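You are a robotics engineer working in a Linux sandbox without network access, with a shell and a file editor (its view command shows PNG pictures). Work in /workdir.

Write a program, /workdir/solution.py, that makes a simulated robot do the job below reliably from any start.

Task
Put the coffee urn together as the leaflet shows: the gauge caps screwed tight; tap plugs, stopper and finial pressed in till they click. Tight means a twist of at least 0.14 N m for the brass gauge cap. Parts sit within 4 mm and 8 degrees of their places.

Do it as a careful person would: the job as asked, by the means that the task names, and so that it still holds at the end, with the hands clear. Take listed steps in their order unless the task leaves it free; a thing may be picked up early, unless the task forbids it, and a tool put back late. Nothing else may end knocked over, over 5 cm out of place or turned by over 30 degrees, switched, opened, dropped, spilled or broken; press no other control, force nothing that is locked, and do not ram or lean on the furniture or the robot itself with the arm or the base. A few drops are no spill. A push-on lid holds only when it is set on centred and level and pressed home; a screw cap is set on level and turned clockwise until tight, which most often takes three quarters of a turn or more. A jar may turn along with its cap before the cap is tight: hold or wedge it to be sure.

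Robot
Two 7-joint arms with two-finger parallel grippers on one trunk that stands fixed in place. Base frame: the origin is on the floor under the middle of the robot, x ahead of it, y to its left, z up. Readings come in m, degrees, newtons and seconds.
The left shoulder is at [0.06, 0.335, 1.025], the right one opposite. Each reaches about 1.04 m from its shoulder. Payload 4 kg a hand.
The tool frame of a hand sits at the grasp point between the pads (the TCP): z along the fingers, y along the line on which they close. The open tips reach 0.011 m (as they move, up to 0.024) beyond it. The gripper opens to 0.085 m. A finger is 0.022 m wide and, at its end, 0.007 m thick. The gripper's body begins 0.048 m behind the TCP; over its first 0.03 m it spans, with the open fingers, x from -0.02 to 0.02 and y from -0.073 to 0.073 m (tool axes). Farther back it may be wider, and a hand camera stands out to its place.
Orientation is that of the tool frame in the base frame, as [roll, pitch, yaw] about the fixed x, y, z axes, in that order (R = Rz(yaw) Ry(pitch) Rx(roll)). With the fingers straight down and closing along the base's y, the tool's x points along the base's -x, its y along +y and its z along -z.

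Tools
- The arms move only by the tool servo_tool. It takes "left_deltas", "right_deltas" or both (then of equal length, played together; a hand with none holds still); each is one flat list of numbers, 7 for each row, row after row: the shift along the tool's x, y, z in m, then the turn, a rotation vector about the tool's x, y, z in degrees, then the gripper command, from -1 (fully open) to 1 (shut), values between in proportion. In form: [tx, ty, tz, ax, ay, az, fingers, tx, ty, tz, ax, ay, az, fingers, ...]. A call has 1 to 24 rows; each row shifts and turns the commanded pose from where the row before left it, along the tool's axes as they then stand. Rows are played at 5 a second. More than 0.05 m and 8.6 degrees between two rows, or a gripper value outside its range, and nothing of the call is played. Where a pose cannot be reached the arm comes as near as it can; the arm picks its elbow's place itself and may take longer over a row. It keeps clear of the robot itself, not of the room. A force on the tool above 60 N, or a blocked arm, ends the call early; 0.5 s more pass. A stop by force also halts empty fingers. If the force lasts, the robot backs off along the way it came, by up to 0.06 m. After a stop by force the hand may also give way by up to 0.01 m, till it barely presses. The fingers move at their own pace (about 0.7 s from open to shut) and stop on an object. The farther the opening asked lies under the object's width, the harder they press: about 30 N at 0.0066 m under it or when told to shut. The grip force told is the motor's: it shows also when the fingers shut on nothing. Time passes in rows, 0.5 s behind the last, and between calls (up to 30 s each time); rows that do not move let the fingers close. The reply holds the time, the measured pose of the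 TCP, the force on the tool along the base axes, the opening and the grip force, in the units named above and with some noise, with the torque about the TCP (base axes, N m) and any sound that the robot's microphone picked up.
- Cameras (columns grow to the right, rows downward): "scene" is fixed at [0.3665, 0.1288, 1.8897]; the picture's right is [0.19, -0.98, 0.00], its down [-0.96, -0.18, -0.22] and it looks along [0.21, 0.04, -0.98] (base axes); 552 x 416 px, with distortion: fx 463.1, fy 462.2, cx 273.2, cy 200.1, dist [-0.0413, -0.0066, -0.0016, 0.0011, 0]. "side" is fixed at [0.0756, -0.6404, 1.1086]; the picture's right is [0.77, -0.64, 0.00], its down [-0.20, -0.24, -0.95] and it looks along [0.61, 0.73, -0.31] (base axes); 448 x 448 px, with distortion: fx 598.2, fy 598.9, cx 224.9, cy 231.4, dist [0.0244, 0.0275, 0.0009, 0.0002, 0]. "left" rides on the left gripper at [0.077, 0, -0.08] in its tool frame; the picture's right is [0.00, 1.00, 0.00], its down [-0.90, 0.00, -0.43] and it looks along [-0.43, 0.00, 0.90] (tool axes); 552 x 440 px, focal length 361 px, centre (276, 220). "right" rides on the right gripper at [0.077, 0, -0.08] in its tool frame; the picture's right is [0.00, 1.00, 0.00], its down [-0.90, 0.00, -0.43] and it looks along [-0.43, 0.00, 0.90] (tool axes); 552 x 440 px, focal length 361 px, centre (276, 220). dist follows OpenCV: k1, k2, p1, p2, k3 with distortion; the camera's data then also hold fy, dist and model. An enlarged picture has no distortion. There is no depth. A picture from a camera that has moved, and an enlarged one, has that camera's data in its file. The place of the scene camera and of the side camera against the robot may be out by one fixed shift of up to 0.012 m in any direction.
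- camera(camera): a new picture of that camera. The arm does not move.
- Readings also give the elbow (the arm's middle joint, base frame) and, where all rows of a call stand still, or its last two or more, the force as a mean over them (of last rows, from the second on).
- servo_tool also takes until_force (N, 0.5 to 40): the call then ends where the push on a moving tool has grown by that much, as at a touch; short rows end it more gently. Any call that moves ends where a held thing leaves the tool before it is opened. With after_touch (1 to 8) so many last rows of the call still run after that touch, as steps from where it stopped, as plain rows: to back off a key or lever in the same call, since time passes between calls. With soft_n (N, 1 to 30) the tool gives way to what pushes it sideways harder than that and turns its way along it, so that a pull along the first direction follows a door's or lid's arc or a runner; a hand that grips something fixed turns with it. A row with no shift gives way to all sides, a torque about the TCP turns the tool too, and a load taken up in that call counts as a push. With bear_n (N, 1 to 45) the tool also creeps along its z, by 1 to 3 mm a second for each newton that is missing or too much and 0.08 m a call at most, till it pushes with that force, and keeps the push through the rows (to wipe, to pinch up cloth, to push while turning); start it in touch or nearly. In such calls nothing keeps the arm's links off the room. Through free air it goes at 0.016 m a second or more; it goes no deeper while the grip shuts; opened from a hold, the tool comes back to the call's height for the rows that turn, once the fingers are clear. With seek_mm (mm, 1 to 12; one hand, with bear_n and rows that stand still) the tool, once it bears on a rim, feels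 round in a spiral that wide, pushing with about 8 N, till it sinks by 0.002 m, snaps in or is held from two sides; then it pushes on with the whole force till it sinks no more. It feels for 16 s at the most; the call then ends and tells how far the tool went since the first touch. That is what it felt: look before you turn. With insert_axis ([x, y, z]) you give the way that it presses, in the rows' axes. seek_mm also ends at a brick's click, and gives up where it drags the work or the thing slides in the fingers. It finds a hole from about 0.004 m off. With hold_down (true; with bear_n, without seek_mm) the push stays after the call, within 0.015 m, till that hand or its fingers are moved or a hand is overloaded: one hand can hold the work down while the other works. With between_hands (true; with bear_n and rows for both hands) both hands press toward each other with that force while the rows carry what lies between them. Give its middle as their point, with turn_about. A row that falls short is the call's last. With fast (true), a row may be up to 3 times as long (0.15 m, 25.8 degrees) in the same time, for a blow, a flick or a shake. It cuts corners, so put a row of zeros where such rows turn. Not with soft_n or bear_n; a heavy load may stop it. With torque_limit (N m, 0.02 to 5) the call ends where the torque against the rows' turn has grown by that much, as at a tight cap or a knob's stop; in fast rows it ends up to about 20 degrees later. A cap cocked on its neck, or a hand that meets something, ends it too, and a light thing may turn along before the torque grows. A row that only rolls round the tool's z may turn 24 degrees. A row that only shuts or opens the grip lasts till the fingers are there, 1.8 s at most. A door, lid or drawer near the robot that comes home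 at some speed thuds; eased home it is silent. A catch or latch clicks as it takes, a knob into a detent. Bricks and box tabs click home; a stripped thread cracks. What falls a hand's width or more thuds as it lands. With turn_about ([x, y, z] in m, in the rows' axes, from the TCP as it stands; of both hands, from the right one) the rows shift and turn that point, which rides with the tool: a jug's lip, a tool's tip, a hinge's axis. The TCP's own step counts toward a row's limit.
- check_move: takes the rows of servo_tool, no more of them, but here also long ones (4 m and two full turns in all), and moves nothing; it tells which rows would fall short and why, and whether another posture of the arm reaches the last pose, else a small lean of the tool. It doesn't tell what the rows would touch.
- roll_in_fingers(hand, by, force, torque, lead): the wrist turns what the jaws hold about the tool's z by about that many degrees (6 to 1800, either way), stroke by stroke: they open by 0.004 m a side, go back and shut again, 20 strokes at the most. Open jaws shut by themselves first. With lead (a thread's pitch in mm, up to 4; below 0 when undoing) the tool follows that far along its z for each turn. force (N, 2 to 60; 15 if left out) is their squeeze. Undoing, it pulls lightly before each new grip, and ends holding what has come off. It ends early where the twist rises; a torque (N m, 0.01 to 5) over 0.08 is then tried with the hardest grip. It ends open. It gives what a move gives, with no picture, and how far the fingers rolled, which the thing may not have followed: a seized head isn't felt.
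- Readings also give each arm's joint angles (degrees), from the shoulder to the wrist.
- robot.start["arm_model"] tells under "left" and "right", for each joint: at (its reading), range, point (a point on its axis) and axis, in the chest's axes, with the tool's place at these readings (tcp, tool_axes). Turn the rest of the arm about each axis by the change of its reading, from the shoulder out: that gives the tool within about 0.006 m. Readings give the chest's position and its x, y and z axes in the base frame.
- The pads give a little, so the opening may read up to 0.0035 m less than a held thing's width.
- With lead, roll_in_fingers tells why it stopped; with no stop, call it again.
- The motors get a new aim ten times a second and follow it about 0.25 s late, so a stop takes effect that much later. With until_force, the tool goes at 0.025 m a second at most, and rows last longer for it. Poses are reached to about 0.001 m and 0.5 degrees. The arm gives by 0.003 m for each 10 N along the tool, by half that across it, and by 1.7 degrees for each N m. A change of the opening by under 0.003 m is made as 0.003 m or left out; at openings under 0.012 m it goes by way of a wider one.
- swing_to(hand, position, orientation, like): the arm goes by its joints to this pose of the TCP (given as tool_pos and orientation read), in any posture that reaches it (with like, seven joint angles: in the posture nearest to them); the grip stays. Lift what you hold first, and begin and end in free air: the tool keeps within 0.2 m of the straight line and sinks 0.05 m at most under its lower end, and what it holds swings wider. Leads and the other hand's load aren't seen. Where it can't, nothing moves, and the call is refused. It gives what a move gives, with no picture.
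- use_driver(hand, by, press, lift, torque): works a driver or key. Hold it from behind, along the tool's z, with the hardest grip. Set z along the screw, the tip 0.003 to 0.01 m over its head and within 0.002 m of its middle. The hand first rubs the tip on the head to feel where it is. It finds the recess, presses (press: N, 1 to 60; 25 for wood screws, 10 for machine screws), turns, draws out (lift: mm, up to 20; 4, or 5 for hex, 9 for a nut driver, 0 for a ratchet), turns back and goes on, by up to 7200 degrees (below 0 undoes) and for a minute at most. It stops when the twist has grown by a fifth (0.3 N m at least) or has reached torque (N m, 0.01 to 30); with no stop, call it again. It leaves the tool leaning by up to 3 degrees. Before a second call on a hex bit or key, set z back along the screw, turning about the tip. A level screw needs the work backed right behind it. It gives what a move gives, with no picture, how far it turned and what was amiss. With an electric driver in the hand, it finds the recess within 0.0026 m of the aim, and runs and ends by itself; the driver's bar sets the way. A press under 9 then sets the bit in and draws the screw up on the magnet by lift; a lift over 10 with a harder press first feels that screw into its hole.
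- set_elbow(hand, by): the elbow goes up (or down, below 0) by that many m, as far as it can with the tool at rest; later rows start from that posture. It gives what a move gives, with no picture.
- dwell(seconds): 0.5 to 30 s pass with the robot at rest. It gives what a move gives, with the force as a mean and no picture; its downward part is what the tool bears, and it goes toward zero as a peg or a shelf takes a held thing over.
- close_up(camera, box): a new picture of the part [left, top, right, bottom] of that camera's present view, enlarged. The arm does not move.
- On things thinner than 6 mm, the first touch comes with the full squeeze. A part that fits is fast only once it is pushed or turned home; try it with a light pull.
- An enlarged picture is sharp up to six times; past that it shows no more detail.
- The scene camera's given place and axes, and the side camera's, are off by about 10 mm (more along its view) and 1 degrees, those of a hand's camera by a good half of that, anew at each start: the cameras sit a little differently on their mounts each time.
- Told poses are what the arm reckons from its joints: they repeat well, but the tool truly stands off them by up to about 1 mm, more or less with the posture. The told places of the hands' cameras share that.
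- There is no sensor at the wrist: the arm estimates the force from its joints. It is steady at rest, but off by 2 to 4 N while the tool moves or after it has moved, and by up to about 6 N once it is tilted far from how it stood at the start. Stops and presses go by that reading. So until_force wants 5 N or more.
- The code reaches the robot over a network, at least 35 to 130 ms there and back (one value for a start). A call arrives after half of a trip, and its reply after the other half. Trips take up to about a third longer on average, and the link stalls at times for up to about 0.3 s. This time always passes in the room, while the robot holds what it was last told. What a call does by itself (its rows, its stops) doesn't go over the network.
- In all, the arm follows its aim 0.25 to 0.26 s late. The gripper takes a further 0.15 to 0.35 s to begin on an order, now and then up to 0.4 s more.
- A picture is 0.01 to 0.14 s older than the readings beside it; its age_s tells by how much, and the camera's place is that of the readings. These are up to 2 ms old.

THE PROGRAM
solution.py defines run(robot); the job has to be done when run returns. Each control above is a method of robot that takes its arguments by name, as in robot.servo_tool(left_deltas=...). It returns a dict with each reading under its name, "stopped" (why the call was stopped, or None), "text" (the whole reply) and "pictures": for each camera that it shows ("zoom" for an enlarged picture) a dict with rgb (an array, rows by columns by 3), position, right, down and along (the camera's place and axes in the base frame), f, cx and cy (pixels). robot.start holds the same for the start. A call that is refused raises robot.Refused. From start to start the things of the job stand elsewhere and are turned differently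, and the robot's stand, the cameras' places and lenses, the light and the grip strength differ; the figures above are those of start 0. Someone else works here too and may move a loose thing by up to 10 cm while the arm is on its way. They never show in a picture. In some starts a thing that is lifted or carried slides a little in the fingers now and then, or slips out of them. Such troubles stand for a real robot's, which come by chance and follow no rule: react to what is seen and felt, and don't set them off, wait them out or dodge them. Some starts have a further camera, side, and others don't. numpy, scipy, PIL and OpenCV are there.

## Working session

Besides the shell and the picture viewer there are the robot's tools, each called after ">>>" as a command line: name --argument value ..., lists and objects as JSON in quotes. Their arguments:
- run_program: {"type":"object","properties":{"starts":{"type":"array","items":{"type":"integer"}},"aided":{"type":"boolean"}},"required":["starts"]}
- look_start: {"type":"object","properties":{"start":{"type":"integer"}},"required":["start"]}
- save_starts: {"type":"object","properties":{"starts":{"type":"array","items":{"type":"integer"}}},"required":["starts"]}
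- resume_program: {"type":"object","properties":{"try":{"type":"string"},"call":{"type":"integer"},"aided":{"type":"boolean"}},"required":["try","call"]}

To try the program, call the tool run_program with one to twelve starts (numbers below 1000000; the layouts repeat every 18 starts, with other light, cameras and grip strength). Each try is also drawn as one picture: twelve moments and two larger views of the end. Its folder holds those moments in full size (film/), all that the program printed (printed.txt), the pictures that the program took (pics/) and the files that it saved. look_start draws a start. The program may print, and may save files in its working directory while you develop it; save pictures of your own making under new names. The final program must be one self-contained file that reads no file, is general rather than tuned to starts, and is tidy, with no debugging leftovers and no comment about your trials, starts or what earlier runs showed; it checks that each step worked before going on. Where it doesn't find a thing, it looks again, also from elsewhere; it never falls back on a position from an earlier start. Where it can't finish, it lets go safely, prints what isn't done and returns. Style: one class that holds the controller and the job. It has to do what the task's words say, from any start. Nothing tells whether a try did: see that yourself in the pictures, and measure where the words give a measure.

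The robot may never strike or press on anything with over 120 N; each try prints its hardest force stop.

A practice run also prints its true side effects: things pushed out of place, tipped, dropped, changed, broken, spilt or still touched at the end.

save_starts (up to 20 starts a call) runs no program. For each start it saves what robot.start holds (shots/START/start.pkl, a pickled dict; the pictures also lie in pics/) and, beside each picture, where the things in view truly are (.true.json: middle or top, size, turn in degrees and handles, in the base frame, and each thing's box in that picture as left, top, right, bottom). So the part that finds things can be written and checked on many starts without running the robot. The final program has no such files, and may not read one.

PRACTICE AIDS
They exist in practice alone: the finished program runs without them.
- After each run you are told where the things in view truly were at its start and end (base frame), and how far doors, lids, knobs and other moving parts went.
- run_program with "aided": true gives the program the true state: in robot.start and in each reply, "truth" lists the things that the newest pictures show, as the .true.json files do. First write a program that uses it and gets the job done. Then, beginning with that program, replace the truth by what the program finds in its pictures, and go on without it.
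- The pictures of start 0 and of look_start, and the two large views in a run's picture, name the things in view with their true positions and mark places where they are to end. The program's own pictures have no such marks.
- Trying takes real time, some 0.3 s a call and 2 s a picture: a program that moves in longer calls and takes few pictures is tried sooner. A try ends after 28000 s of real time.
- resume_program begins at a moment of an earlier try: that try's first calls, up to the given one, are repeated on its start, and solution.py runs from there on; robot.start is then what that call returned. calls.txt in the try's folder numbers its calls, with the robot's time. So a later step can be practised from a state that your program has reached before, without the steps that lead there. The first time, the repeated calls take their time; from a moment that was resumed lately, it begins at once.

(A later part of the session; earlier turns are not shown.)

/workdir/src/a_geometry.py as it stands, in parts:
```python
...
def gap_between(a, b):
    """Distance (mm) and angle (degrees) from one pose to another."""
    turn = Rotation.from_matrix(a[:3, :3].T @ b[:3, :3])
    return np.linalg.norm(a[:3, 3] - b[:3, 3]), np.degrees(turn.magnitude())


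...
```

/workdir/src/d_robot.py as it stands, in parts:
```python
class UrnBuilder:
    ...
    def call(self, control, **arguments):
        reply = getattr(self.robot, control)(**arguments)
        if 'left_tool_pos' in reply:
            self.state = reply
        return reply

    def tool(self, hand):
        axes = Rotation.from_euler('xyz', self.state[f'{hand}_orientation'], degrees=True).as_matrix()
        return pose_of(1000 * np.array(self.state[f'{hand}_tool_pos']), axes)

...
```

```bash
cd /workdir; cat src/c_vision.py dev/hooks.py tools/build.sh tools/o.sh
```

```text
# ---------------------------------------------------------------- finding shapes in pictures

def pixels(view, pose, points):
    seen = apply(inverse(view.tool @ view.mount) @ pose, points)
    return view.centre + view.f * seen[..., :2] / np.maximum(seen[..., 2:], 1.0)


def pixel_size(view, pose):
    """Millimetres for a pixel at the place of the pose."""
    return max(apply(inverse(view.tool @ view.mount), pose[:3, 3])[2], 60.0) / view.f


def sample(image, places):
    """The image at places (..., ..., 2); zero outside it."""
    return cv2.remap(image, (places - 0.5).astype(np.float32), None, cv2.INTER_LINEAR)


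def in_sight(view, form, pose, points, others):
    """Which points of the shape show in the picture; others are (shape, pose) that may hide them."""
    eye = (view.tool @ view.mount)[:3, 3]
    places = pixels(view, pose, points)
    seen = ((places > 4) & (places < np.array(view.tone.shape[1::-1]) - 4)).all(1)
    seen &= ~hidden(form, points, apply(inverse(pose), eye), -0.4)
    for other, at in [(view.gripper, view.tool), *others]:
        seen &= ~hidden(other, apply(inverse(at) @ pose, points), apply(inverse(at), eye), -0.4)
    return seen


def outline(view, form, pose, spacing, others=()):
    """The edge points of the shape that show in the picture, and their normals there."""
    eye = apply(inverse(pose), (view.tool @ view.mount)[:3, 3])
    points, directions = edge_points(form, eye, spacing)
    seen = in_sight(view, form, pose, points, others)
    points, directions = points[seen], directions[seen]
    along = pixels(view, pose, points + 0.1 * directions) - pixels(view, pose, points)
    along /= np.linalg.norm(along, axis=1, keepdims=True) + 1e-12
    return points, along[:, ::-1] * (1, -1)


def edge_field(view, step):
    """Edge direction (as a doubled angle) times a saturating strength, for a search in steps of so many pixels."""
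    step = round(max(step, 0.7) * 2) / 2
    if step not in view.fields:
        sigma = max(0.7, step / 3)
        tone = cv2.GaussianBlur(view.tone, (0, 0), sigma)
        gx, gy = (cv2.Sobel(tone, cv2.CV_32F, dx, 1 - dx, scale=(sigma + 0.5) / 8) for dx in (1, 0))
        xx, yy, xy = ((a * b).sum(2) for a, b in ((gx, gx), (gy, gy), (gx, gy)))
        field = np.dstack([xx - yy, 2 * xy]) / (xx + yy + EDGE_CONTRAST ** 2)[..., None]
        view.fields[step] = cv2.GaussianBlur(field, (0, 0), step / 2.5)
    return view.fields[step]


def match(view, form, pose, shifts, step, others=()):
    """How well the picture's edges agree with the shape at the pose, for each shift along its axes."""
    scale = pixel_size(view, pose)
    points, normals = outline(view, form, pose, max(2 * step, 4 * scale), others)
    if len(points) < 12:
        return np.zeros(len(shifts))
    doubled = np.c_[normals[:, 0] ** 2 - normals[:, 1] ** 2, 2 * normals[:, 0] * normals[:, 1]]
    found = sample(edge_field(view, step / scale), pixels(view, pose, points + shifts[:, None]))
    return np.einsum('snk,nk->s', found, doubled) / len(points)


def tint(view, form, pose, shifts, others=()):
    """The share of the shape's spots that show its colour, for each shift along its axes."""
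    if form.colour is None:
        return np.ones(len(shifts))
    spots = form.spots[in_sight(view, form, pose, form.spots, others)]
    if len(spots) == 0:
        return np.zeros(len(shifts))
    if form.colour not in view.fields:
        logs = np.log((cv2.GaussianBlur(view.rgb.astype(np.float32), (0, 0), 0.7) + 6) / (view.white + 6))
        marks = np.dstack([logs[..., 0] - logs[..., 1], logs[..., 1] - logs[..., 2], logs.max(2)])
        low, high = np.array(COLOURS[form.colour]).T
        view.fields[form.colour] = ((marks > low) & (marks < high)).all(2).astype(np.float32)
    return sample(view.fields[form.colour], pixels(view, pose, spots + shifts[:, None])).mean(1)


def grid(reach, step):
    """Shifts up to the reach along each of three axes."""
    axes = [np.arange(-(r // step), r // step + 1) * step for r in reach]
    return np.stack(np.meshgrid(*axes), -1).reshape(-1, 3).astype(float)


def scan(view, form, anchors, shifts, step, others=()):
    """The likeliest pose of the shape around each anchor (shifts along the base's axes), the best first."""
    found = []
    for anchor in anchors:
        own = shifts @ anchor[:3, :3]
        share = tint(view, form, anchor, own, others)
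        own, share = own[share > 0.4], share[share > 0.4]
        if len(own):
            scores = match(view, form, anchor, own, step, others) * share
            found.append((scores.max(), anchor @ pose_of(own[scores.argmax()])))
    return sorted(found, key=lambda item: -item[0])


def home_in(view, form, pose, reach, step, turn=(0, 0, 0), others=(), pivot=(0, 0, 0)):
    """The best pose within a reach along the shape's axes and a turn either way, in ever finer steps."""
    reach, turn = np.array(reach, float), np.array(turn, float)
    size = np.linalg.norm(edge_points(form, UP * 1000, 6)[0] - pivot, axis=1).max()
    while True:
        shifts, turn_step = grid(reach, step), np.degrees(1.5 * step / size)
        count = int(np.linalg.norm(turn) / turn_step + 0.5)
        trials = [nudged(pose, np.r_[0, 0, 0, turn * k / max(count, 1)], pivot) for k in range(-count, count + 1)]
        scores = np.array([match(view, form, trial, shifts, step, others)
                           * (1 + tint(view, form, trial, shifts, others)) for trial in trials])
        best, shift = np.unravel_index(scores.argmax(), scores.shape)
        pose = trials[best] @ pose_of(shifts[shift])
        if step < 1.5 * pixel_size(view, pose) or step < 0.7:
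            return pose
        turn *= min(1, turn_step / (np.linalg.norm(turn) + 1e-9))
        reach, step = np.minimum(reach, 1.01 * step), step / 2


def likeness(view, form, pose, others=()):
    """From 0 to 1: how well the picture's edges and colours bear out the shape at this pose."""
    here = np.zeros((1, 3))
    edges = match(view, form, pose, here, max(1.5 * pixel_size(view, pose), 0.6), others)[0]
    return edges * min(1.0, 0.2 + tint(view, form, pose, here, others)[0])


def share_in_sight(view, form, pose, others=()):
    """The share of the shape's edges that neither the picture's border nor another thing hides."""
    eye = apply(inverse(pose), (view.tool @ view.mount)[:3, 3])
    points = edge_points(form, eye, 4)[0]
    return in_sight(view, form, pose, points, others).sum() / max((~hidden(form, points, eye, -0.4)).sum(), 1)


def nearest_edges(view, form, pose, reach, others=()):
    """For each edge point of the shape, the clearest edge of the picture within reach (mm) across it."""
    scale = pixel_size(view, pose)
    points, normals = outline(view, form, pose, 4 * scale, others)
    if len(points) == 0:
        return SimpleNamespace(points=points, normals=normals, places=normals, scale=scale, count=1)
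    places = pixels(view, pose, points)
    width = max(1.5, reach / scale)
    offsets = np.arange(-width - 1, width + 1.01, 0.5)
    across = places[:, None] + offsets[:, None] * normals[:, None]
    along = (normals[:, ::-1] * (1, -1))[:, None]
    profile = sum(sample(view.smooth, across + k * along) for k in (-1.5, 0, 1.5)) / 3
    slope, offsets = np.linalg.norm(profile[:, 2:] - profile[:, :-2], axis=2), offsets[1:-1]
    before, here, after = slope[:, :-2], slope[:, 1:-1], slope[:, 2:]
    merit = np.where((here >= before) & (here > after), here, 0) * np.exp(-(offsets[1:-1] / width) ** 2)
    best = np.arange(len(points)), merit.argmax(1)
    bend = before[best] - 2 * here[best] + after[best] - 1e-9
    offset = offsets[1:-1][best[1]] + np.clip(0.25 * (before[best] - after[best]) / bend, -0.25, 0.25)
    clear = merit.max(1) > 0.6 * EDGE_CONTRAST
    return SimpleNamespace(points=points[clear], normals=normals[clear], scale=scale, count=len(points),
                           places=(places + offset[:, None] * normals)[clear])


def misfit(view, pose, edges):
    """Millimetres by which each edge point lies beside its edge in the picture."""
    return ((pixels(view, pose, edges.points) - edges.places) * edges.normals).sum(1) * edges.scale


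def robust_step(residuals, values, spreads, tolerance):
    """One outlier-proof least-squares step; each value is drawn toward zero by its spread."""
    start = residuals(values)
    free = np.flatnonzero(spreads)
    slopes = np.array([residuals(values + 0.01 * np.eye(len(values))[k]) - start for k in free]).T / 0.01
    prior = 1 / np.asarray(spreads, float)[free] ** 2
    change = np.zeros(len(free))
    for _ in range(8):
        weights = 1 / (1 + ((start + slopes @ change) / tolerance) ** 2) ** 2 / EDGE_NOISE ** 2
        change = -np.linalg.solve((slopes.T * weights) @ slopes + np.diag(prior),
                                  slopes.T @ (weights * start) + prior * values[free])
    values = values.copy()
    values[free] += change
    return values


def refine(view, form, pose, spreads, others=(), pivot=(0, 0, 0), reaches=(1.0, 0.7, 0.5)):
    """The pose fitted to the picture's edges, and the share of the shape's edges that bear it out."""
    change = np.zeros(6)
    for reach in reaches:
        edges = nearest_edges(view, form, nudged(pose, change, pivot), reach, others)
        if len(edges.points) < 8:
            return pose, 0.0
        tolerance = max(reach, 1.5 * edges.scale) / 2
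        change = robust_step(lambda c: misfit(view, nudged(pose, c, pivot), edges), change, spreads, tolerance)
    pose = nudged(pose, change, pivot)
    return pose, (np.abs(misfit(view, pose, edges)) < max(0.3, 0.8 * edges.scale)).sum() / edges.count


def calibrate(views, urn_poses, finger_poses=()):
    """The camera's true seat on the hand and the urn's pose, from how urn and fingers appeared in each view."""
    urn_marks = np.array(circle(198, 75, 4) + [(*at, z) for at in GAUGES for z in (116, 195)]
                         + [(*at, 108) for at in TAPS] + [(*FILLER, 186)])
    finger_marks = np.array([(10, y, z) for y in (-46, 46) for z in (-15, 8)])
    first = upright(*urn_poses[0][:3, 3], yaw_of(urn_poses[0]))
    spreads = np.array([7, 7, 7, 0.8, 0.8, 0.8, 30, 30, 30, 0.1, 0.1, 10])

    def errors(view, mount, pose, appeared, marks):
        change = pixels(SimpleNamespace(**{**vars(view), 'mount': mount}), pose, marks) - pixels(view, appeared, marks)
        return change.ravel() * pixel_size(view, appeared @ pose_of(marks.mean(0)))

    def residuals(values):
        mount, urn = nudged(views[0].mount, values[:6]), nudged(first, values[6:])
        return np.concatenate([errors(view, mount, urn, pose, urn_marks) for view, pose in zip(views, urn_poses)]
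                              + [4 * errors(view, mount, view.tool, pose, finger_marks) for view, pose in finger_poses]
                              + [0.5 * values / spreads])

    fit = least_squares(residuals, np.zeros(12), loss='soft_l1', f_scale=1.0)
    return nudged(views[0].mount, fit.x[:6]), nudged(first, fit.x[6:]), np.sqrt(np.mean(fit.fun[:-12] ** 2))


# ---- development hooks
import pickle, time, contextlib, traceback
np.set_printoptions(precision=2, suppress=True, linewidth=200)
NAMES={'pot':'inner coffee pot','basket':'brass filter basket','spreader':'water spreader','lid':'domed urn lid','tray':'urn drip tray','grid':'black drip grid','glass':'gauge glass','seal':'orange gauge seal','finial':'brass finial','cap':'brass gauge cap','blue plug':'blue tap plug','red plug':'red tap plug','stopper':'black filler stopper'}
def _fmt(x):
    if isinstance(x,(float,np.floating)): return f'{x:.2f}'
    if isinstance(x,np.ndarray): return '['+' '.join(f'{v:.1f}' for v in x.ravel())+']'
    if isinstance(x,(list,tuple)): return '('+' '.join(_fmt(v) for v in x)+')'
    return str(x)
def _note(self,*a): print('  ',*[_fmt(x) for x in a],flush=True)
def _trace(self,hand,goal,r,tag=''):
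    T=self.tool(hand); e=''
    if goal is not None: e='e'+_fmt(T[:3,3]-goal[:3,3])+_fmt(Rotation.from_matrix(T[:3,:3]@goal[:3,:3].T).as_rotvec(degrees=True))
    extra=[l[:150] for l in r['text'].split('\n') if l.strip() and not l.startswith(('left_','right_','chest','t:')) and 'joints allow' not in l]
    print(f"#{self.n} t={r['t']:.0f} {hand[0]}{tag} {_fmt(T[:3,3])} {e} F{_fmt(np.array(r[hand+'_wrist_force']))} w={self.width(hand):.1f} g={r[hand+'_gripper_force']} j={np.round(r[hand+'_joint angles']).astype(int).tolist()} {extra or ''}".replace(', ',','),flush=True)
def _keep(self,view):
    view.index=len(self.views); view.marks=[]; view.truth=self.truth; view.width=self.width(view.hand); view.n=self.n; self.views.append(view); print(f'   pic {view.index} #{self.n}')
    for v in self.views[:-6]:
        for k in('tone','smooth','fields'): v.__dict__.pop(k,None) if v.index<len(self.views)-30 else None
def _mark(self,view,form,pose,others,q):
    view.marks.append(([k for k,f in SHAPES.items() if f is form][0],pose,q,pixels(view,pose,outline(view,form,pose,6*pixel_size(view,pose),others)[0]).astype(np.float32)))
def _true(self,kind,pose,rel=False):
    c=[t for t in self.truth or [] if t['name']==NAMES.get(kind)]
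    if not c: return ''
    half=c[0]['size'][2]*500
    mid=apply(pose,(0,0,half)); t=min(c,key=lambda t:np.linalg.norm(np.array(t['centre'])*1000-mid)); p=np.array(t['centre'])*1000
    return f"| true-est {_fmt(p-mid)} tilt {t['tilt']}"+(f" at {_fmt(p-(717,110,720))} z {_fmt(np.array(t['foot_top_z'])*1000-720)} yaw {t['yaw']}" if rel else '')
_call=UrnBuilder.call
def _call2(self,control,**k):
    t=time.time(); r=_call(self,control,**k); self.n+=1
    s=self.spent.setdefault(control,[0,0]); s[0]+=1; s[1]+=time.time()-t
    if r.get('truth'): self.truth=r['truth']
    return r
UrnBuilder.note=_note; UrnBuilder.trace=_trace; UrnBuilder.keep=_keep; UrnBuilder.mark=_mark; UrnBuilder.true=_true; UrnBuilder.call=_call2
def run(robot):
    b=UrnBuilder(robot); b.views=[]; b.n=0; b.spent={}; b.truth=robot.start.get('truth'); t=time.time()
    with open('out.txt','w') as f, contextlib.redirect_stdout(f):
        try: b.build()
        except Exception: print(traceback.format_exc())
        print('spent',{k:(v[0],round(v[1])) for k,v in b.spent.items()},round(time.time()-t),'cpu',round(time.process_time()))
        pickle.dump([{**{k:v for k,v in vars(v).items() if k not in('tone','smooth','fields','gripper','rgb')},'png':cv2.imencode('.png',v.rgb)[1]} for v in b.views],open('log.pkl','wb'))
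    print(*[l[:200] for l in open('out.txt').read().split('\n') if l and not l.startswith(('#','  '))][-12:],sep='\n')
#!/bin/bash
cd /workdir
if [ "$1" = final ]; then cat src/[a-e]_*.py | grep -v '#DEV' > solution.py; else cat src/[a-e]_*.py dev/hooks.py $1 > solution.py; fi
python3 -c "import ast;ast.parse(open('/workdir/solution.py').read())" && wc -l solution.py
#!/bin/bash
# o.sh run-suffix [grep -v pattern]: the run's log without the joint angles
R=$(ls -d /workdir/runs/*$1 | tail -1); grep -v '^  File\|^    ' $R/out.txt | sed 's/ j=\[[^]]*\]//; s/ g=0\.[0-9]//; s/ w=85\..//; s/-0\.0/0/g; s/\b0\.0\b/0/g' | awk '/^   pic/{printf "%s", " p"$2; next} {printf "\n%s", $0} END{print ""}' | cut -c1-${W:-260}
```

```bash
cd /workdir; cat src/d_robot.py
```

```text
class UrnBuilder:
    """Drives both arms and puts the coffee urn together."""

    def __init__(self, robot):
        self.robot = robot
        self.state = robot.start
        self.fingers = {hand: 85.0 for hand in SIDES}
        self.mounts = {hand: inverse(self.tool(hand)) @ self.told_camera(robot.start['pictures'][hand])
                       for hand in SIDES}
        self.aims = {hand: None for hand in SIDES}
        self.whites = {}
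        self.table = TABLE.z
        self.things = []
        self.held = None

    # ------------------------------------------------------------ arms

    def call(self, control, **arguments):
        reply = getattr(self.robot, control)(**arguments)
        if 'left_tool_pos' in reply:
            self.state = reply
        return reply

    def tool(self, hand):
        axes = Rotation.from_euler('xyz', self.state[f'{hand}_orientation'], degrees=True).as_matrix()
        return pose_of(1000 * np.array(self.state[f'{hand}_tool_pos']), axes)

    def width(self, hand):
        return 1000 * self.state[f'{hand}_width']

    def origin(self, hand):
        """Where the next rows begin: at the tool, or at its last aim if something holds it back from there."""
        return self.tool(hand) if self.aims[hand] is None else self.aims[hand]

    def rows(self, hand, poses):
        """One row of servo_tool for each pose."""
        rows = []
        for start, end in zip([self.origin(hand), *poses], poses):
            step = inverse(start) @ end
            turn = Rotation.from_matrix(step[:3, :3]).as_rotvec(degrees=True)
            rows.append([*step[:3, 3] / 1000, *turn, np.clip(1 - self.fingers[hand] / 42.5, -1, 1)])
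        return np.array(rows)

    def move(self, hand, *goals, step=35.0, **options):
        """Goes straight from goal to goal, with a short rest at each; gives the last reply."""
        poses = []
        for start, goal in zip([self.origin(hand), *goals], goals):
            poses += between(start, goal, step) + [goal]
        rows = self.rows(hand, poses)
        for first in range(0, len(rows), 24):
            reply = self.call('servo_tool', **{f'{hand}_deltas': rows[first:first + 24].ravel().tolist()}, **options)
            if reply['stopped']:
                break
        held_back = gap_between(self.tool(hand), goals[-1])[0] > 2.2
        self.aims[hand] = goals[-1] if held_back and not reply['stopped'] and 'out of reach' not in reply['text'] else None
        self.trace(hand, goals[-1], reply)  #DEV
        return reply

    def go(self, hand, *goals, **options):
        """A move through free air that has to arrive."""
        reply = self.move(hand, *goals, **options)
        if not reply['stopped'] and gap_between(self.tool(hand), goals[-1])[0] > 3:
            self.call('dwell', seconds=1.0)
        distance, angle = gap_between(self.tool(hand), goals[-1])
        if reply['stopped'] or distance > 6 or angle > 3:
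            raise RuntimeError(f'the {hand} hand did not get where it should: {reply["stopped"] or "out of reach"}')

    def set_fingers(self, hand, width):
        self.fingers[hand] = width
        row = self.rows(hand, [self.tool(hand)])[0]
        reply = self.call('servo_tool', **{f'{hand}_deltas': [0.0] * 6 + [float(row[6])]})
        self.trace(hand, None, reply)  #DEV
        return reply

    def swing(self, hand, pose, like=EASY_POSTURE):
        angles = Rotation.from_matrix(pose[:3, :3]).as_euler('xyz', degrees=True)
        self.call('swing_to', hand=hand, position=(pose[:3, 3] / 1000).tolist(), orientation=angles.tolist(), like=like)
        self.aims[hand] = None
        self.trace(hand, pose, self.state, 'swing')  #DEV

    def rise(self, hand):
        """Straight up, above everything on the table, and back toward the shoulder where the arm is too short."""
        pose = self.tool(hand)
        if pose[2, 3] < FREE_HEIGHT - 15:
            self.move(hand, self.within_reach(hand, shifted(pose, UP * (FREE_HEIGHT - pose[2, 3]))))

    def within_reach(self, hand, pose):
        """The pose, drawn in level toward the shoulder as far as the arm's length asks."""
        wrist = apply(pose, (0, 0, -310)) - SHOULDERS[hand]
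        room = np.sqrt(max(705 ** 2 - wrist[2] ** 2, 1)) / np.hypot(*wrist[:2])
        return shifted(pose, wrist * (1, 1, 0) * min(room - 1, 0))

    def park(self, hand):
        """Takes the hand out of the way and unwinds its arm."""
        self.rise(hand)
        self.swing(hand, pose_of((470, 70 + 340 * SIDES[hand], FREE_HEIGHT), hand_axes(0, 25)))

    # ------------------------------------------------------------ keeping clear

    def obstacles(self, *without):
        return [(SHAPES[thing.kind], thing.pose) for thing in self.things
                if not any(thing is other for other in (*without, self.held))]

    def gaps(self, poses, opening, obstacles, within, load=None):
        """Distances from the hand, and from a load given as (kind, pose in the hand), to each solid near its poses."""
        points = hand_skin(round(opening))
        if load:
            points = np.r_[points, apply(load[1], skin(SHAPES[load[0]], 6))]
        points = np.vstack([apply(pose, points) for pose in poses])
        points = points[points[:, 2] < self.table + 340]
        gaps = [gap for form, pose in obstacles for gap in gaps_to(form, apply(inverse(pose), points), within)]
        return np.array(gaps + [within if points[:, 2].min(initial=np.inf) > self.table + 0.5 else -1])

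    def strain(self, hand, poses):
        """A cost for poses near the ends of the arm's reach or turned far from its line."""
        cost = 0.0
        for pose in poses:
            wrist, tcp = apply(pose, [(0, 0, -310), (0, 0, 0)]) - SHOULDERS[hand]
            span, facing = np.linalg.norm(wrist), np.cross(pose[:3, 1], -UP)
            aside = np.degrees(np.arctan2(np.cross(tcp, facing)[2], tcp[:2] @ facing[:2]))
            if not 285 < span < 712 or abs(aside) > 125:
                return np.inf
            cost = max(cost, (aside / 35) ** 2 + max(span - 660, 350 - span, 0) / 12)
        return cost

    def travel(self, hand, goal):
        """Brings the hand to the goal over the things in the way, no higher than needed."""
        other = 'left' if hand == 'right' else 'right'
        if (self.tool(other)[1, 3] - 70) * SIDES[other] < 300 or self.tool(other)[2, 3] < FREE_HEIGHT - 50:
            self.park(other)
        load = self.held and (self.held.kind, self.held.grip)
        for _ in range(2):
            start = self.tool(hand)
            for height in np.arange(min(start[2, 3], goal[2, 3]), FREE_HEIGHT + 100, 25):
                ends = [self.within_reach(hand, shifted(pose, UP * max(height - pose[2, 3], 0))) for pose in (start, goal)]
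                across = [ends[0], *between(*ends, 25)]
                if self.gaps(across, max(self.width(hand), self.fingers[hand]), self.obstacles(), 25, load).min() > 20:
                    break
            goals = [pose for pose, end in zip(ends, (start, goal)) if gap_between(pose, end)[0] > 1] + [goal]
            if self.can_follow(hand, goals):
                return self.go(hand, *goals)
            self.park(hand)
        raise RuntimeError(f'the {hand} arm cannot reach its goal')

    def can_follow(self, hand, goals):
        reply = self.call('check_move', **{f'{hand}_deltas': self.rows(hand, goals).ravel().tolist()})
        if 'every row' not in reply['text']: self.note('check', reply['text'])  #DEV
        return 'every row is in reach' in reply['text']

    # ------------------------------------------------------------ looking

    @staticmethod
    def told_camera(picture):
        left, _, right = np.linalg.svd(np.array([picture['right'], picture['down'], picture['along']]).T)
        return pose_of(1000 * np.array(picture['position']), left @ right)

    def look(self, hand, box=None):
        """A picture of the hand's camera, or of a box of its view, ready for fitting shapes."""
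        if box is None:
            picture = self.call('camera', camera=hand)['pictures'][hand]
        else:
            picture = self.call('close_up', camera=hand, box=box)['pictures']['zoom']
        rgb = np.asarray(picture['rgb'])
        if hand not in self.whites:
            values = rgb.reshape(-1, 3).astype(np.float32)
            light = values.mean(1)
            plain = (np.ptp(values, axis=1) < 0.3 * light) & (light > np.percentile(light, 40))
            self.whites[hand] = np.median(values[plain], 0)
        tone = np.sqrt(rgb.astype(np.float32) / 255 + 0.01)
        view = SimpleNamespace(hand=hand, rgb=rgb, tone=tone, smooth=cv2.GaussianBlur(tone, (0, 0), 0.7), fields={},
                               f=picture['f'], centre=np.array([picture['cx'], picture['cy']]), white=self.whites[hand],
                               tool=self.tool(hand), mount=self.mounts[hand], gripper=gripper_shape(self.width(hand))[0])
        self.keep(view)  #DEV
        return view

    def look_closer(self, view, kind, pose):
        """An enlarged picture of a thing that shows in the view."""
        places = pixels(view, pose, skin(SHAPES[kind], 20))
        size = np.array(view.rgb.shape[1::-1])
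        half = size / 2 * np.clip(((np.ptp(places, axis=0) + 24) / size).max(), 0.25, 1)
        middle = np.clip((places.min(0) + places.max(0)) / 2, half, size - half)
        return self.look(view.hand, [int(edge) for edge in (*middle - half, *middle + half)])

    def look_from(self, hand, eye, heading, tilt):
        """A picture taken with the camera at the eye point."""
        axes = hand_axes(heading, tilt)
        self.fingers[hand] = self.fingers[hand] if self.held else 85.0
        self.travel(hand, self.within_reach(hand, pose_of(eye - axes @ self.mounts[hand][:3, 3], axes)))
        return self.look(hand)

    def overview(self, hand, number=0):
        """A picture of the hand's half of the table; each number is another viewpoint."""
        x, y, z, heading, tilt = VIEWPOINTS[number]
        return self.look_from(hand, np.array([x, 110 + y * SIDES[hand], self.table + z]), heading * SIDES[hand], tilt)

    def calibrate_camera(self, hand):
        """Finds how the camera sits on its mount, first by the fingers, then by the urn seen from three sides."""
        view = self.overview(hand, 1)
        fingers = home_in(view, view.gripper, view.tool, (20, 20, 20), 2)
        fingers, support = refine(view, view.gripper, fingers, [3, 3, 3, 1, 1, 1], reaches=(1, 0.7, 0.5, 0.4))
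        self.note('fingers', support)  #DEV
        self.mounts[hand] = view.mount = inverse(fingers) @ view.tool @ view.mount
        urn = self.one_of('urn') or self.find_urn(view)
        views = []
        middle = apply(urn.pose, (-50, 0, 150))
        bearing = np.degrees(np.arctan2(*(middle - SHOULDERS[hand])[1::-1]))
        for aside, tilt in ((-55, 35), (0, 42), (50, 38)):
            heading = bearing + aside * SIDES[hand]
            eye = middle - 270 * hand_axes(heading, tilt) @ self.mounts[hand][:3, 2]
            views.append(self.look_from(hand, eye, heading, tilt))
        for depths in ((-6, -3, 0, 3, 6), (0,)):
            urns = [max((self.settle(view, urn, shifted(urn.pose, UP * depth), 5) for depth in depths),
                        key=lambda fit: fit[1]) for view in views]
            fingers = [(view, refine(view, view.gripper, view.tool, [1, 1, 1, 0.5, 0.5, 0.5], reaches=(0.7, 0.5, 0.4))[0])
                       for view in views]
            self.mounts[hand], urn.pose, error = calibrate(views, [fit[0] for fit in urns], fingers)
            self.note('calibrated', hand, [fit[1] for fit in urns], error, urn.pose[:3, 3], yaw_of(urn.pose))  #DEV
            for view in views:
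                view.mount = self.mounts[hand]
        self.table = urn.pose[2, 3]
        if error > 1.2:
            raise RuntimeError(f'the {hand} camera does not see the urn clearly')

    def one_of(self, kind):
        return next((thing for thing in self.things if thing.kind == kind), None)

    def find_urn(self, view):
        anchors = [upright(x, y, self.table, yaw) for x in range(600, 861, 65) for y in range(-85, 306, 65)
                   for yaw in range(-40, 41, 8)]
        urn = SimpleNamespace(kind='urn', seated=True)
        fits = [self.settle(view, urn, shifted(pose, UP * depth), 8)
                for _, pose in scan(view, URN, anchors, grid((33, 33, 0), 5), 5)[:4] for depth in (-6, 0, 6)]
        urn.pose, quality = max(fits, key=lambda fit: fit[1])
        self.note('urn', urn.pose[:3, 3], quality)  #DEV
        if quality < 0.3:
            raise RuntimeError('the urn is not to be seen')
        self.things.append(urn)
        return urn

    def in_front_of(self, view, thing):
        """All that may hide a thing in the view."""
        return self.obstacles(thing) + ([(SHAPES[self.held.kind], view.tool @ self.held.grip)] if self.held else [])

    def settle(self, view, thing, pose, reach, pivot=None):
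        """The pose of a thing at rest that lies within reach of a guess, and how well the picture bears it out."""
        form, others = SHAPES[thing.kind], self.in_front_of(view, thing)
        is_urn = thing.kind == 'urn'
        turn = reach * (0.4 * (reach > 3) if is_urn else 0.7 if thing.kind in OBLONG else 0.0)
        pivot = pivot if pivot is not None else (-50, 0, 170) if is_urn else (0, 0, 0)
        pose = home_in(view, form, pose, (reach, reach, 0), max(reach / 5, 0.8), (0, 0, turn), others, pivot)
        spreads = [2, 2, 1, 0.3, 0.3, 0.5] if is_urn else [2, 2, 0.4, 0, 0, turn]
        pose, support = refine(view, form, pose, spreads, others, pivot)
        quality = likeness(view, form, pose, others)
        self.mark(view, form, pose, others, quality)  #DEV
        return pose, quality

    def candidates(self, view, kind):
        """Likely poses of a loose thing of this kind in an overview, the best first."""
        rack = self.one_of('rack')
        if kind in RACK_FEET:
            if rack is None:
                return []
            anchors = [rack.pose @ upright(0, y, RACK_FEET[kind]) for y in range(-90, 91, 15)]
            return scan(view, SHAPES[kind], anchors, grid((3, 8, 0), 1.5) @ rack.pose[:3, :3].T, 1.5,
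                        [(SHAPES['rack'], rack.pose)])
        step = 2.5 if kind in ('seal', 'cap', 'stopper', 'finial') else 4.5
        tiles = [(x, y) for x in range(TABLE.x[0] + 30, TABLE.x[1], 60) for y in range(TABLE.y[0] + 30, TABLE.y[1], 60)]
        tiles = [tile for tile in tiles if in_sight(view, shape(), upright(*tile, self.table), np.zeros((1, 3)), ())[0]]
        anchors = [upright(*tile, self.table, yaw) for tile in tiles for yaw in range(-90, 90, 7 if kind in OBLONG else 180)]
        return scan(view, SHAPES[kind], anchors, grid((32, 32, 0), step), step)

    def overlaps(self, kind, pose):
        """Whether a thing here would stand inside one that is already known."""
        points = apply(pose, skin(SHAPES[kind], 5))
        return any(min(gaps_to(form, apply(inverse(at), points), 1), default=0) < -1.4
                   or np.linalg.norm(at[:2, 3] - pose[:2, 3]) < 10
                   for form, at in self.obstacles(*[self.one_of('rack')] * (kind in RACK_FEET)) if form is not SHAPES['rack'] or kind not in RACK_FEET)

    def take_stock(self, view):
        """Forgets the loose things that are no longer where they were, and searches the view for all that are missing."""
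        for thing in [thing for thing in self.things if not thing.seated and thing is not self.held]:
            if share_in_sight(view, SHAPES[thing.kind], thing.pose, self.obstacles(thing)) > 0.5:
                pose, quality = self.settle(view, thing, thing.pose, 2)
                if quality < 0.6 * SURE[thing.kind]:
                    self.note('gone', thing.kind, quality)  #DEV
                    self.forget(thing)
        for kind in SURE:
            missing, tried = COUNTS[kind] - sum(thing.kind == kind for thing in self.things), []
            for score, pose in self.candidates(view, kind) if missing else ():
                if missing == 0 or len(tried) > 5 or score < 0.1:
                    break
                if any(gap_between(pose, other)[0] < 8 for other in tried) or self.overlaps(kind, pose):
                    continue
                tried.append(pose)
                missing -= self.confirm(view, kind, pose)

    def confirm(self, view, kind, pose):
        """Enters a candidate among the known things if a closer look bears it out."""
        thing = SimpleNamespace(kind=kind, seated=False)
        pose, rough = self.settle(view, thing, pose, 4)
        if rough < 0.6 * SURE[kind] or share_in_sight(view, SHAPES[kind], pose, self.obstacles()) < 0.4:
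            return False
        close = self.look_closer(view, kind, pose)
        thing.pose, quality = self.settle(close, thing, pose, 4.5)
        rivals = [self.settle(close, SimpleNamespace(kind=rival), pose, 4)[1] + lead for rival, lead in RIVALS.get(kind, ())]
        self.note('confirm', kind, thing.pose[:3, 3], rough, quality, rivals)  #DEV
        if quality < max([SURE[kind], *rivals]):
            return False
        self.things.append(thing)
        return True

    def forget(self, thing):
        self.things = [other for other in self.things if other is not thing]
```

```bash
cd /workdir; cat src/e_job.py
```

```text
    # ------------------------------------------------------------ planning

    def grips(self, kind):
        """Ways to hold a part: their cost, and the tool's pose in the part's frame."""
        how = HANDLING[kind]
        for rank, tilt in enumerate(how.tilts):
            axes = hand_axes(0, tilt)
            for x, y in how.spots:
                yield 1.5 * rank, pose_of((x - how.back, y, how.low) - axes @ (-11, 0, tip_of(how.width)), axes)

    @staticmethod
    def spins(kind, pose):
        """The poses in which a part looks the same as in this one."""
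        return [pose @ upright(yaw=yaw) for yaw in range(0, 360, 180 if kind in OBLONG else 15)]

    def cheapest(self, hand, options, obstacles, kind, grip):
        """The best of (cost, way, opening, ...), once reach and room along each way are counted in."""
        options = sorted(((cost + self.strain(hand, way), way, *rest) for cost, way, *rest in options), key=lambda o: o[0])
        best = (np.inf,)
        for cost, way, opening, *rest in options:
            if cost >= best[0]:
                break
            poses = [way[0]] + [pose for a, b in zip(way, way[1:]) for pose in between(a, b, 12)]
            poses += [shifted(way[-1], UP * rise) for rise in range(30, 240, 30)]
            gaps = np.r_[self.gaps(poses, opening, obstacles, 7), self.gaps(poses[:1], HANDLING[kind].width, obstacles, 7)]
            cost += (np.maximum(7 - gaps, 0) ** 2).sum() / 6 if gaps.min() > 0.3 else np.inf
            best = min(best, (cost, way, opening, *rest), key=lambda o: o[0])
        return best

    def plan_pick(self, hand, part, grip):
        """The way from the grasp back into free air, the opening, and the part's pose that goes with them."""
        how, options = HANDLING[part.kind], []
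        for pose in self.spins(part.kind, part.pose):
            grasp = pose @ grip
            back = np.cross(grasp[:3, 1], UP)
            for cost, out in ((0, 0), (3, 35), (4, 70)):
                way = [grasp, shifted(grasp, UP * how.lift), shifted(grasp, UP * (how.lift + 15) + back * out)]
                options += [(cost + 2 * rank, way, how.width + spare, pose) for rank, spare in enumerate(how.spare)]
        return self.cheapest(hand, options, self.obstacles(part), part.kind, grip)

    def plan_place(self, hand, part, grip, base, seat):
        """The way from the seat back into free air, the opening, and the seat as turned for this hand."""
        how, options = HANDLING[part.kind], []
        for pose in self.spins(part.kind, seat):
            home = base.pose @ pose @ grip
            way = [home, shifted(home, UP * (how.entry + 5))]
            way.append(shifted(way[-1], self.way_out(part.kind)))
            options.append((0, way, how.width + how.spare[-1], pose))
        return self.cheapest(hand, options, self.obstacles(part), part.kind, grip)

    def way_out(self, kind):
        """From just over a part's entry to where the way up is free."""
        slide = HANDLING[kind].slide
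        return -slide * self.one_of('urn').pose[:3, 0] if slide else UP * 18

    def plan(self, kind, base, seat):
        """Which loose part of this kind to take, with which hand, and how."""
        plans = []
        for part in [thing for thing in self.things if thing.kind == kind and not thing.seated]:
            for hand in SIDES:
                if (part.pose[1, 3] - base.pose[1, 3]) * SIDES[hand] < -120:
                    continue
                for cost, grip in self.grips(kind):
                    if all(cost < plan.cost for plan in plans):
                        pick = self.plan_pick(hand, part, grip)
                        cost += pick[0] + (self.plan_place(hand, part, grip, base, seat)[0] if pick[0] < np.inf else 0)
                        if cost < np.inf:
                            plans.append(SimpleNamespace(cost=cost, hand=hand, part=part, grip=grip, way=pick[1],
                                                         opening=pick[2], pose=pick[3]))
        if not plans:
            raise RuntimeError(f'there is no room to take the {kind} and put it in')
        return min(plans, key=lambda plan: plan.cost)

    # ------------------------------------------------------------ handling a part

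    def find(self, kind):
        """Makes sure that a loose part of this kind is known and still there, looking from more places if need be."""
        def loose():
            return [thing for thing in self.things if thing.kind == kind and not thing.seated]
        hands = sorted(SIDES, key=lambda hand: -SIDES[hand] * (loose()[0].pose[1, 3] - 110 if loose() else 0))
        for number in range(len(VIEWPOINTS)):
            for hand in hands:
                self.take_stock(self.overview(hand, number))
                if loose():
                    return
        raise RuntimeError(f'the {kind} is not to be seen')

    def pick(self, plan):
        hand, part, how = plan.hand, plan.part, HANDLING[plan.part.kind]
        self.note('pick', part.kind, hand, plan.cost, plan.opening, yaw_of(plan.pose), lean_of(plan.grip))  #DEV
        self.fingers[hand] = plan.opening
        self.travel(hand, plan.way[-1])
        pose, quality = self.settle(self.look(hand), part, plan.pose, 5)
        self.note('before', pose[:3, 3] - plan.pose[:3, 3], quality, self.true(part.kind, pose))  #DEV
        if quality < 0.5 * SURE[part.kind]:
            self.forget(part)
            raise RuntimeError(f'the {part.kind} is no longer where it was')
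        part.pose = pose
        way = [pose @ inverse(plan.pose) @ step for step in plan.way]
        self.go(hand, way[1], step=15)
        if self.move(hand, way[0], step=10, until_force=8)['stopped']:
            self.move(hand, *way[1:])
            self.forget(part)
            raise RuntimeError(f'the fingers met something on their way to the {part.kind}')
        grasp = self.tool(hand)
        self.set_fingers(hand, how.width - 1.2 if how.soft else 0)
        if abs(self.width(hand) - how.width + 0.5) > 2.5:
            self.set_fingers(hand, plan.opening)
            self.move(hand, *way[1:])
            self.forget(part)
            raise RuntimeError(f'the fingers did not close on the {part.kind}')
        part.grip, part.hand = inverse(grasp) @ pose, hand
        part.grip[1, 3] = inverse(plan.grip)[1, 3]
        part.spot = plan.grip[:3, 3] + plan.grip[:3, :3] @ (0, 0, 12)
        self.held = part
        self.go(hand, *way[1:], step=12)
        self.check_grip(self.look(hand))

    def check_grip(self, view):
        """Measures how the part sits in the fingers."""
        part, form, others = self.held, SHAPES[self.held.kind], self.obstacles()
        known = view.tool @ part.grip
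        slid = home_in(view, form, known, (8, 0, 0), 1.5, (0, 10, 0), others, part.spot)
        fits = [refine(view, form, pose, [2, 0.4, 1.5, 0.7, 1.5, 0.7 * (part.kind in OBLONG)], others, part.spot)[0]
                for pose in (known, slid)]
        qualities = [likeness(view, form, pose, others) for pose in fits]
        best = int(qualities[1] > qualities[0] + 0.08)
        self.mark(view, form, fits[best], others, qualities[best])  #DEV
        self.note('grip', qualities, (inverse(known) @ fits[best])[:3, 3], Rotation.from_matrix((inverse(known) @ fits[best])[:3, :3]).as_rotvec(degrees=True), self.true(part.kind, fits[best]))  #DEV
        if qualities[best] < 0.4 * SURE[part.kind]:
            raise RuntimeError(f'the {part.kind} is not in the fingers as it should be')
        part.grip = inverse(view.tool) @ fits[best]

    def check_base(self, view, base, seat):
        """Measures anew the thing that a part goes on; what sits on the urn goes along with it."""
        self.note('share', share_in_sight(view, SHAPES[base.kind], base.pose, self.in_front_of(view, base)))  #DEV
        if share_in_sight(view, SHAPES[base.kind], base.pose, self.in_front_of(view, base)) < 0.1:
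            return
        pose, quality = self.settle(view, base, base.pose, 3, seat[:3, 3])
        self.note('base', base.kind, apply(pose, seat[:3, 3]) - apply(base.pose, seat[:3, 3]), yaw_of(pose), quality)  #DEV
        if quality < 0.25:
            raise RuntimeError(f'the {base.kind} is not to be seen where it was')
        change = pose @ inverse(base.pose)
        for thing in [thing for thing in self.things if thing.seated] if base.kind == 'urn' else [base]:
            thing.pose = change @ thing.pose

    def place(self, base, seat):
        part, hand, how = self.held, self.held.hand, HANDLING[self.held.kind]
        cost, *plan = self.plan_place(hand, part, inverse(part.grip), base, seat)
        if cost == np.inf:
            raise RuntimeError(f'there is no room to put the {part.kind} in as it is held')
        way, opening, seat = plan

        def above(height, aside=(0, 0, 0)):
            home = base.pose @ seat
            return shifted(upright(*home[:3, 3], yaw_of(home)), UP * height + aside) @ inverse(part.grip)

        def look():
            view = self.look(hand)
            self.check_grip(view)
            self.check_base(view, base, seat)

        def height():
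            return (self.tool(hand) @ part.grip)[2, 3] - (base.pose @ seat)[2, 3]

        self.note('place', cost, yaw_of(seat))  #DEV
        self.travel(hand, way[-1])
        look()
        if how.slide:
            self.go(hand, above(how.entry + 5, self.way_out(part.kind)), step=10)
        for aside in ((0, 0, 0), (0, 0, 0), (1, 0, 0), (-1, 0, 0), (0, 1, 0), (0, -1, 0)):
            self.go(hand, above(how.entry + 5, aside), step=10, until_force=10)
            look()
            self.go(hand, above(how.entry + 2, aside))
            for level in [level for level in (how.entry - 8, 17) if 2 < level < how.entry - 5] + [-1.5]:
                if self.move(hand, above(level, aside), step=8, until_force=7)['stopped']:
                    break
            self.note('height', height(), self.true(part.kind, self.tool(hand) @ part.grip))  #DEV
            if how.clicks and height() < 7:
                if any('snap' in self.move(hand, above(-depth), step=4, until_force=38)['text'] for depth in (16, 30)):
                    break
            elif height() < 3:
                break
        else:
            raise RuntimeError(f'the {part.kind} does not go into its seat')
        if self.aims[hand] is not None:
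            self.move(hand, self.tool(hand), step=8)
        self.set_fingers(hand, opening)
        part.pose, part.seated, self.held = base.pose @ seat, True, None
        self.leave(hand, part.kind)
        pose, quality = self.settle(self.look(hand), part, part.pose, 3)
        self.note('seated', part.kind, pose[:3, 3] - part.pose[:3, 3], quality, self.true(part.kind, pose, True))  #DEV
        part.pose = pose

    def leave(self, hand, kind):
        """Draws the opened fingers off a part in its seat."""
        lifted = shifted(self.tool(hand), UP * 24)
        self.go(hand, lifted, shifted(lifted, self.way_out(kind)), step=12)

    def tighten(self, cap):
        """Screws a cap that rests on its neck down until the twist rises."""
        urn = self.one_of('urn')
        tips = shifted(cap.pose, UP * (14 + tip_of(28)))[:3, 3]
        options = [(self.strain(hand, [pose_of(tips, hand_axes(0, 0))]), hand) for hand in SIDES]
        hand = min(options)[1]
        self.fingers[hand] = 40
        self.travel(hand, pose_of(tips + UP * 40, hand_axes(0, 0)))
        view = self.look(hand)
        self.check_base(view, urn, inverse(urn.pose) @ cap.pose)
        cap.pose, quality = self.settle(view, cap, cap.pose, 3)
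        self.note('cap', (inverse(urn.pose) @ cap.pose)[:3, 3], quality)  #DEV
        neck = min((apply(urn.pose, (*at, 204 + tip_of(28))) for at in GAUGES), key=lambda p: np.linalg.norm(p - tips))
        self.go(hand, pose_of(neck + UP * 20, hand_axes(0, 0)), step=15)
        self.go(hand, pose_of(neck, hand_axes(0, 0)), step=10, until_force=8)
        for _ in range(4):
            reply = self.call('roll_in_fingers', hand=hand, by=1500, force=20, torque=CAP_TORQUE, lead=CAP_PITCH)
            self.trace(hand, None, reply)  #DEV
            if 'rose to the torque' in reply['text']:
                break
        else:
            raise RuntimeError('a gauge cap does not get tight')
        self.set_fingers(hand, 42)
        self.leave(hand, 'cap')
        cap.pose = shifted(cap.pose, UP * (CAP_TIGHT - 190))
        pose, quality = self.settle(self.look(hand), cap, cap.pose, 3)
        self.note('tight', pose[:3, 3] - cap.pose[:3, 3], quality, self.true('cap', pose, True))  #DEV

    # ------------------------------------------------------------ the job

    def put_in(self, kind, base, seat):
        for _ in range(3):
            try:
                if not self.held:
                    self.find(kind)
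                    self.pick(self.plan(kind, base, seat))
                part = self.held
                self.place(base, seat)
                return part
            except RuntimeError as trouble:
                print(f'{kind}: {trouble}')
                last = trouble
                raise
        raise last

    def build(self):
        for hand in SIDES:
            self.park(hand)
        for hand in SIDES:
            self.calibrate_camera(hand)
            self.take_stock(self.overview(hand))
        for kind, base, seat in LEAFLET:
            part = self.put_in(kind, self.one_of(base), seat)
            if kind == 'cap':
                self.tighten(part)
        for hand in SIDES:
            self.park(hand)


def run(robot):
    UrnBuilder(robot).build()
```

```bash
cd /workdir; python3 - <<'E'
import re
p='src/d_robot.py'; s=open(p).read()
s=s.replace("""        held_back = gap_between(self.tool(hand), goals[-1])[0] > 2.2
""","""        held_back = 'until_force' in options and gap_between(self.tool(hand), goals[-1])[0] > 2.2
""")
s=s.replace("""            self.call('dwell', seconds=1.0)
        distance, angle""","""            self.call('dwell', seconds=1.0)
            self.aims[hand] = None
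        distance, angle""")
open(p,'w').write(s)
E
tools/build.sh
```

```text
1175 solution.py
```

>>> run_program --starts '[0]' --aided true

```text
start 0: the program ran to its end; ended at 96 s after 70 calls; force stops 0; side effects: urn tray is still touched; picture: runs/023_start0/film.png
truly, at the start (base frame, m): inner coffee pot middle [0.769, 0.288, 0.78], turned -90.0 degrees; brass filter basket middle [0.785, 0.478, 0.75], turned -98.0 degrees; water spreader middle [0.597, 0.505, 0.733], turned -81.0 degrees; domed urn lid middle [0.835, -0.137, 0.765], turned -102.0 degrees; urn drip tray middle [0.545, 0.327, 0.73], turned -81.0 degrees; black drip grid middle [0.65, 0.311, 0.734], turned -90.0 degrees; gauge glass middle [0.648, -0.075, 0.777], turned -95.0 degrees; orange gauge seal middle [0.552, -0.048, 0.724], turned -111.0 degrees; gauge glass middle [0.645, -0.122, 0.777], turned -95.0 degrees; orange gauge seal middle [0.546, -0.117, 0.724], turned -94.0 degrees; brass finial middle [0.718, -0.119, 0.738], turned -112.0 degrees; brass gauge cap middle [0.536, -0.157, 0.734], turned -94.0 degrees; blue tap plug middle [0.641, -0.172, 0.748], turned -95.0 degrees; brass gauge cap middle [0.52, -0.212, 0.734], turned -87.0 degrees; red tap plug middle [0.636, -0.228, 0.748], turned -95.0 degrees; black filler stopper middle [0.549, -0.276, 0.734], turned -121.0 degrees
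truly, at the end (base frame, m): inner coffee pot middle [0.769, 0.288, 0.78], turned -90.0 degrees; brass filter basket middle [0.785, 0.478, 0.75], turned -98.0 degrees; water spreader middle [0.597, 0.505, 0.733], turned -81.0 degrees; domed urn lid middle [0.835, -0.137, 0.765], turned -102.0 degrees; urn drip tray middle [0.493, 0.111, 0.739], turned -90.0 degrees; black drip grid middle [0.65, 0.311, 0.734], turned -90.0 degrees; gauge glass middle [0.648, -0.075, 0.777], turned -95.0 degrees; orange gauge seal middle [0.552, -0.048, 0.724], turned -111.0 degrees; gauge glass middle [0.645, -0.122, 0.777], turned -95.0 degrees; orange gauge seal middle [0.546, -0.117, 0.724], turned -94.0 degrees; brass finial middle [0.718, -0.119, 0.738], turned -112.0 degrees; brass gauge cap middle [0.536, -0.157, 0.734], turned -94.0 degrees; blue tap plug middle [0.641, -0.172, 0.748], turned -95.0 degrees; brass gauge cap middle [0.52, -0.212, 0.734], turned -87.0 degrees; red tap plug middle [0.636, -0.228, 0.748], turned -95.0 degrees; black filler stopper middle [0.549, -0.276, 0.734], turned -121.0 degrees
tray: the left hand did not get where it should: stopped in row 2 (left hand): the force on the tool changed by as much as was asked; the commanded pose now lies on the row's line, as far along as the
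Traceback (most recent call last):
RuntimeError: the left hand did not get where it should: stopped in row 2 (left hand): the force on the tool changed by as much as was asked; the commanded pose now lies on the row's line, as far alon
spent {'servo_tool': (22, 14), 'swing_to': (3, 4), 'check_move': (13, 3), 'camera': (14, 8), 'close_up': (18, 10)} 65 cpu 26
```

```bash
cd /workdir; tools/o.sh start0 | tail -32; grep -n "row 2" runs/023_start0/out.txt | tail -1
```

```text
   confirm rack [639.6 -146.6 719.6] 0.54 0.51 () p18
   confirm blue plug [640.3 -169.3 726.6] 0.60 0.42 () p19
   confirm red plug [635.6 -224.8 726.6] 0.50 0.43 () p20
   confirm glass [644.2 -120.3 724.6] 0.16 0.29 () p21
   confirm glass [648.2 -73.3 724.5] 0.13 0.28 () p22
   confirm stopper [548.5 -273.2 719.8] 0.74 0.54 () p23
   confirm cap [535.4 -153.9 719.8] 0.74 0.49 (0.34) p24
   confirm cap [520.0 -208.5 719.8] 0.74 0.48 (0.34) p25
   confirm finial [717.6 -115.4 719.9] 0.63 0.66 (0.46) p26
   confirm seal [551.6 -43.9 719.9] 0.52 0.81 () p27
   confirm seal [545.1 -113.6 719.8] 0.41 0.83 ()
#53 t=73 r [570.6 -164.0 1119.8] e[0.1 0.4 -0.2][0 0 -0.1] F[-1.1 1.0 1.4] 
#54 t=76 rswing [470.0 -270.4 1120.1] e[0 -0.4 0.1][0.1 -0.2 0] F[-0.6 1.8 2.2] 
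#56 t=77 l [568.1 381.1 1104.0] e[0.2 0.4 -0.1][0.1 0.4 -0.4] F[2.3 0.1 -2.4]  p28 ptray
#59 t=81 l [510.8 319.8 792.0] e[1.0 -1.2 0.2][-0.1 -0.2 0.3] F[-0.6 -1.0 -0.4] w=23.1  p29
   before [0.4 -1.4 0] 0.64 | true-est [0.9 1.1 0.3] tilt 0
#61 t=83 l [510.6 320.0 776.4] e[0.4 0.2 -0.4][-0.1 0.2 0] F[-0.1 -0.3 -2.1] w=23.1 
#62 t=85 l [509.4 319.6 752.1] e[-0.8 -0.2 0.3][-0.1 -0.3 0] F[-0.7 -0.8 0.3] w=23.1 
#63 t=86 l [510.4 319.8 752.2]  F[-1.0 -0.4 0.4] w=2.7 g=25.3 
#64 t=88 l [509.9 320.1 791.4] e[-0.3 0.3 -0.4][-0.1 -0.2 0.1] F[0.5 -0.2 -2.2] w=2.7 g=25.0  p30
   grip (0.60 0.61) [0.1 0 -0.1] [-0.4 0 -0.1] | true-est [0.9 0.7 0.2] tilt 0
   place 3.41 -90.00
#67 t=93 l [450.4 109.8 761.2] e[-1.0 -0.4 -0.4][0.2 0.2 0] F[-1.4 -1.0 -1.2] w=2.7 g=25.2  p31
   grip (0.69 0.69) [0.1 -0.1 0.3] [-0.4 0.2 0] | true-est [0.8 0.3 -0.1] tilt 0
   share 0.02
#69 t=95 l [451.6 109.9 761.2] e[0.4 -0.5 0.2][0 0.2 -0.1] F[-0.1 -1.2 -1.7] w=2.7 g=24.8 
#70 t=96 l [457.8 109.6 761.3] e[-73.4 -0.4 0.4][0.3 0.7 0.2] F[-0.2 0.4 -2.5] w=3.1 g=25.0 ["stopped in row 2 (left hand): the force on the tool changed by as much as was asked; the commanded pose now lies on the row's line,as far along as th"]
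tray: the left hand did not get where it should: stopped in row 2 (left hand): the force on the tool changed by as much as was asked; the commanded pose now lies on the row's line, as far along as the tool got
Traceback (most recent call last):
RuntimeError: the left hand did not get where it should: stopped in row 2 (left hand): the force on the tool changed by as much as was asked; the commanded pose now lies on the row's line, as far along as the tool got

spent {'servo_tool': (22, 14), 'swing_to': (3, 4), 'check_move': (13, 3), 'camera': (14, 8), 'close_up': (18, 10)} 65 cpu 26
104:RuntimeError: the left hand did not get where it should: stopped in row 2 (left hand): the force on the tool changed by as much as was asked; the commanded pose now lies on the row's line, as far along as the tool got
```

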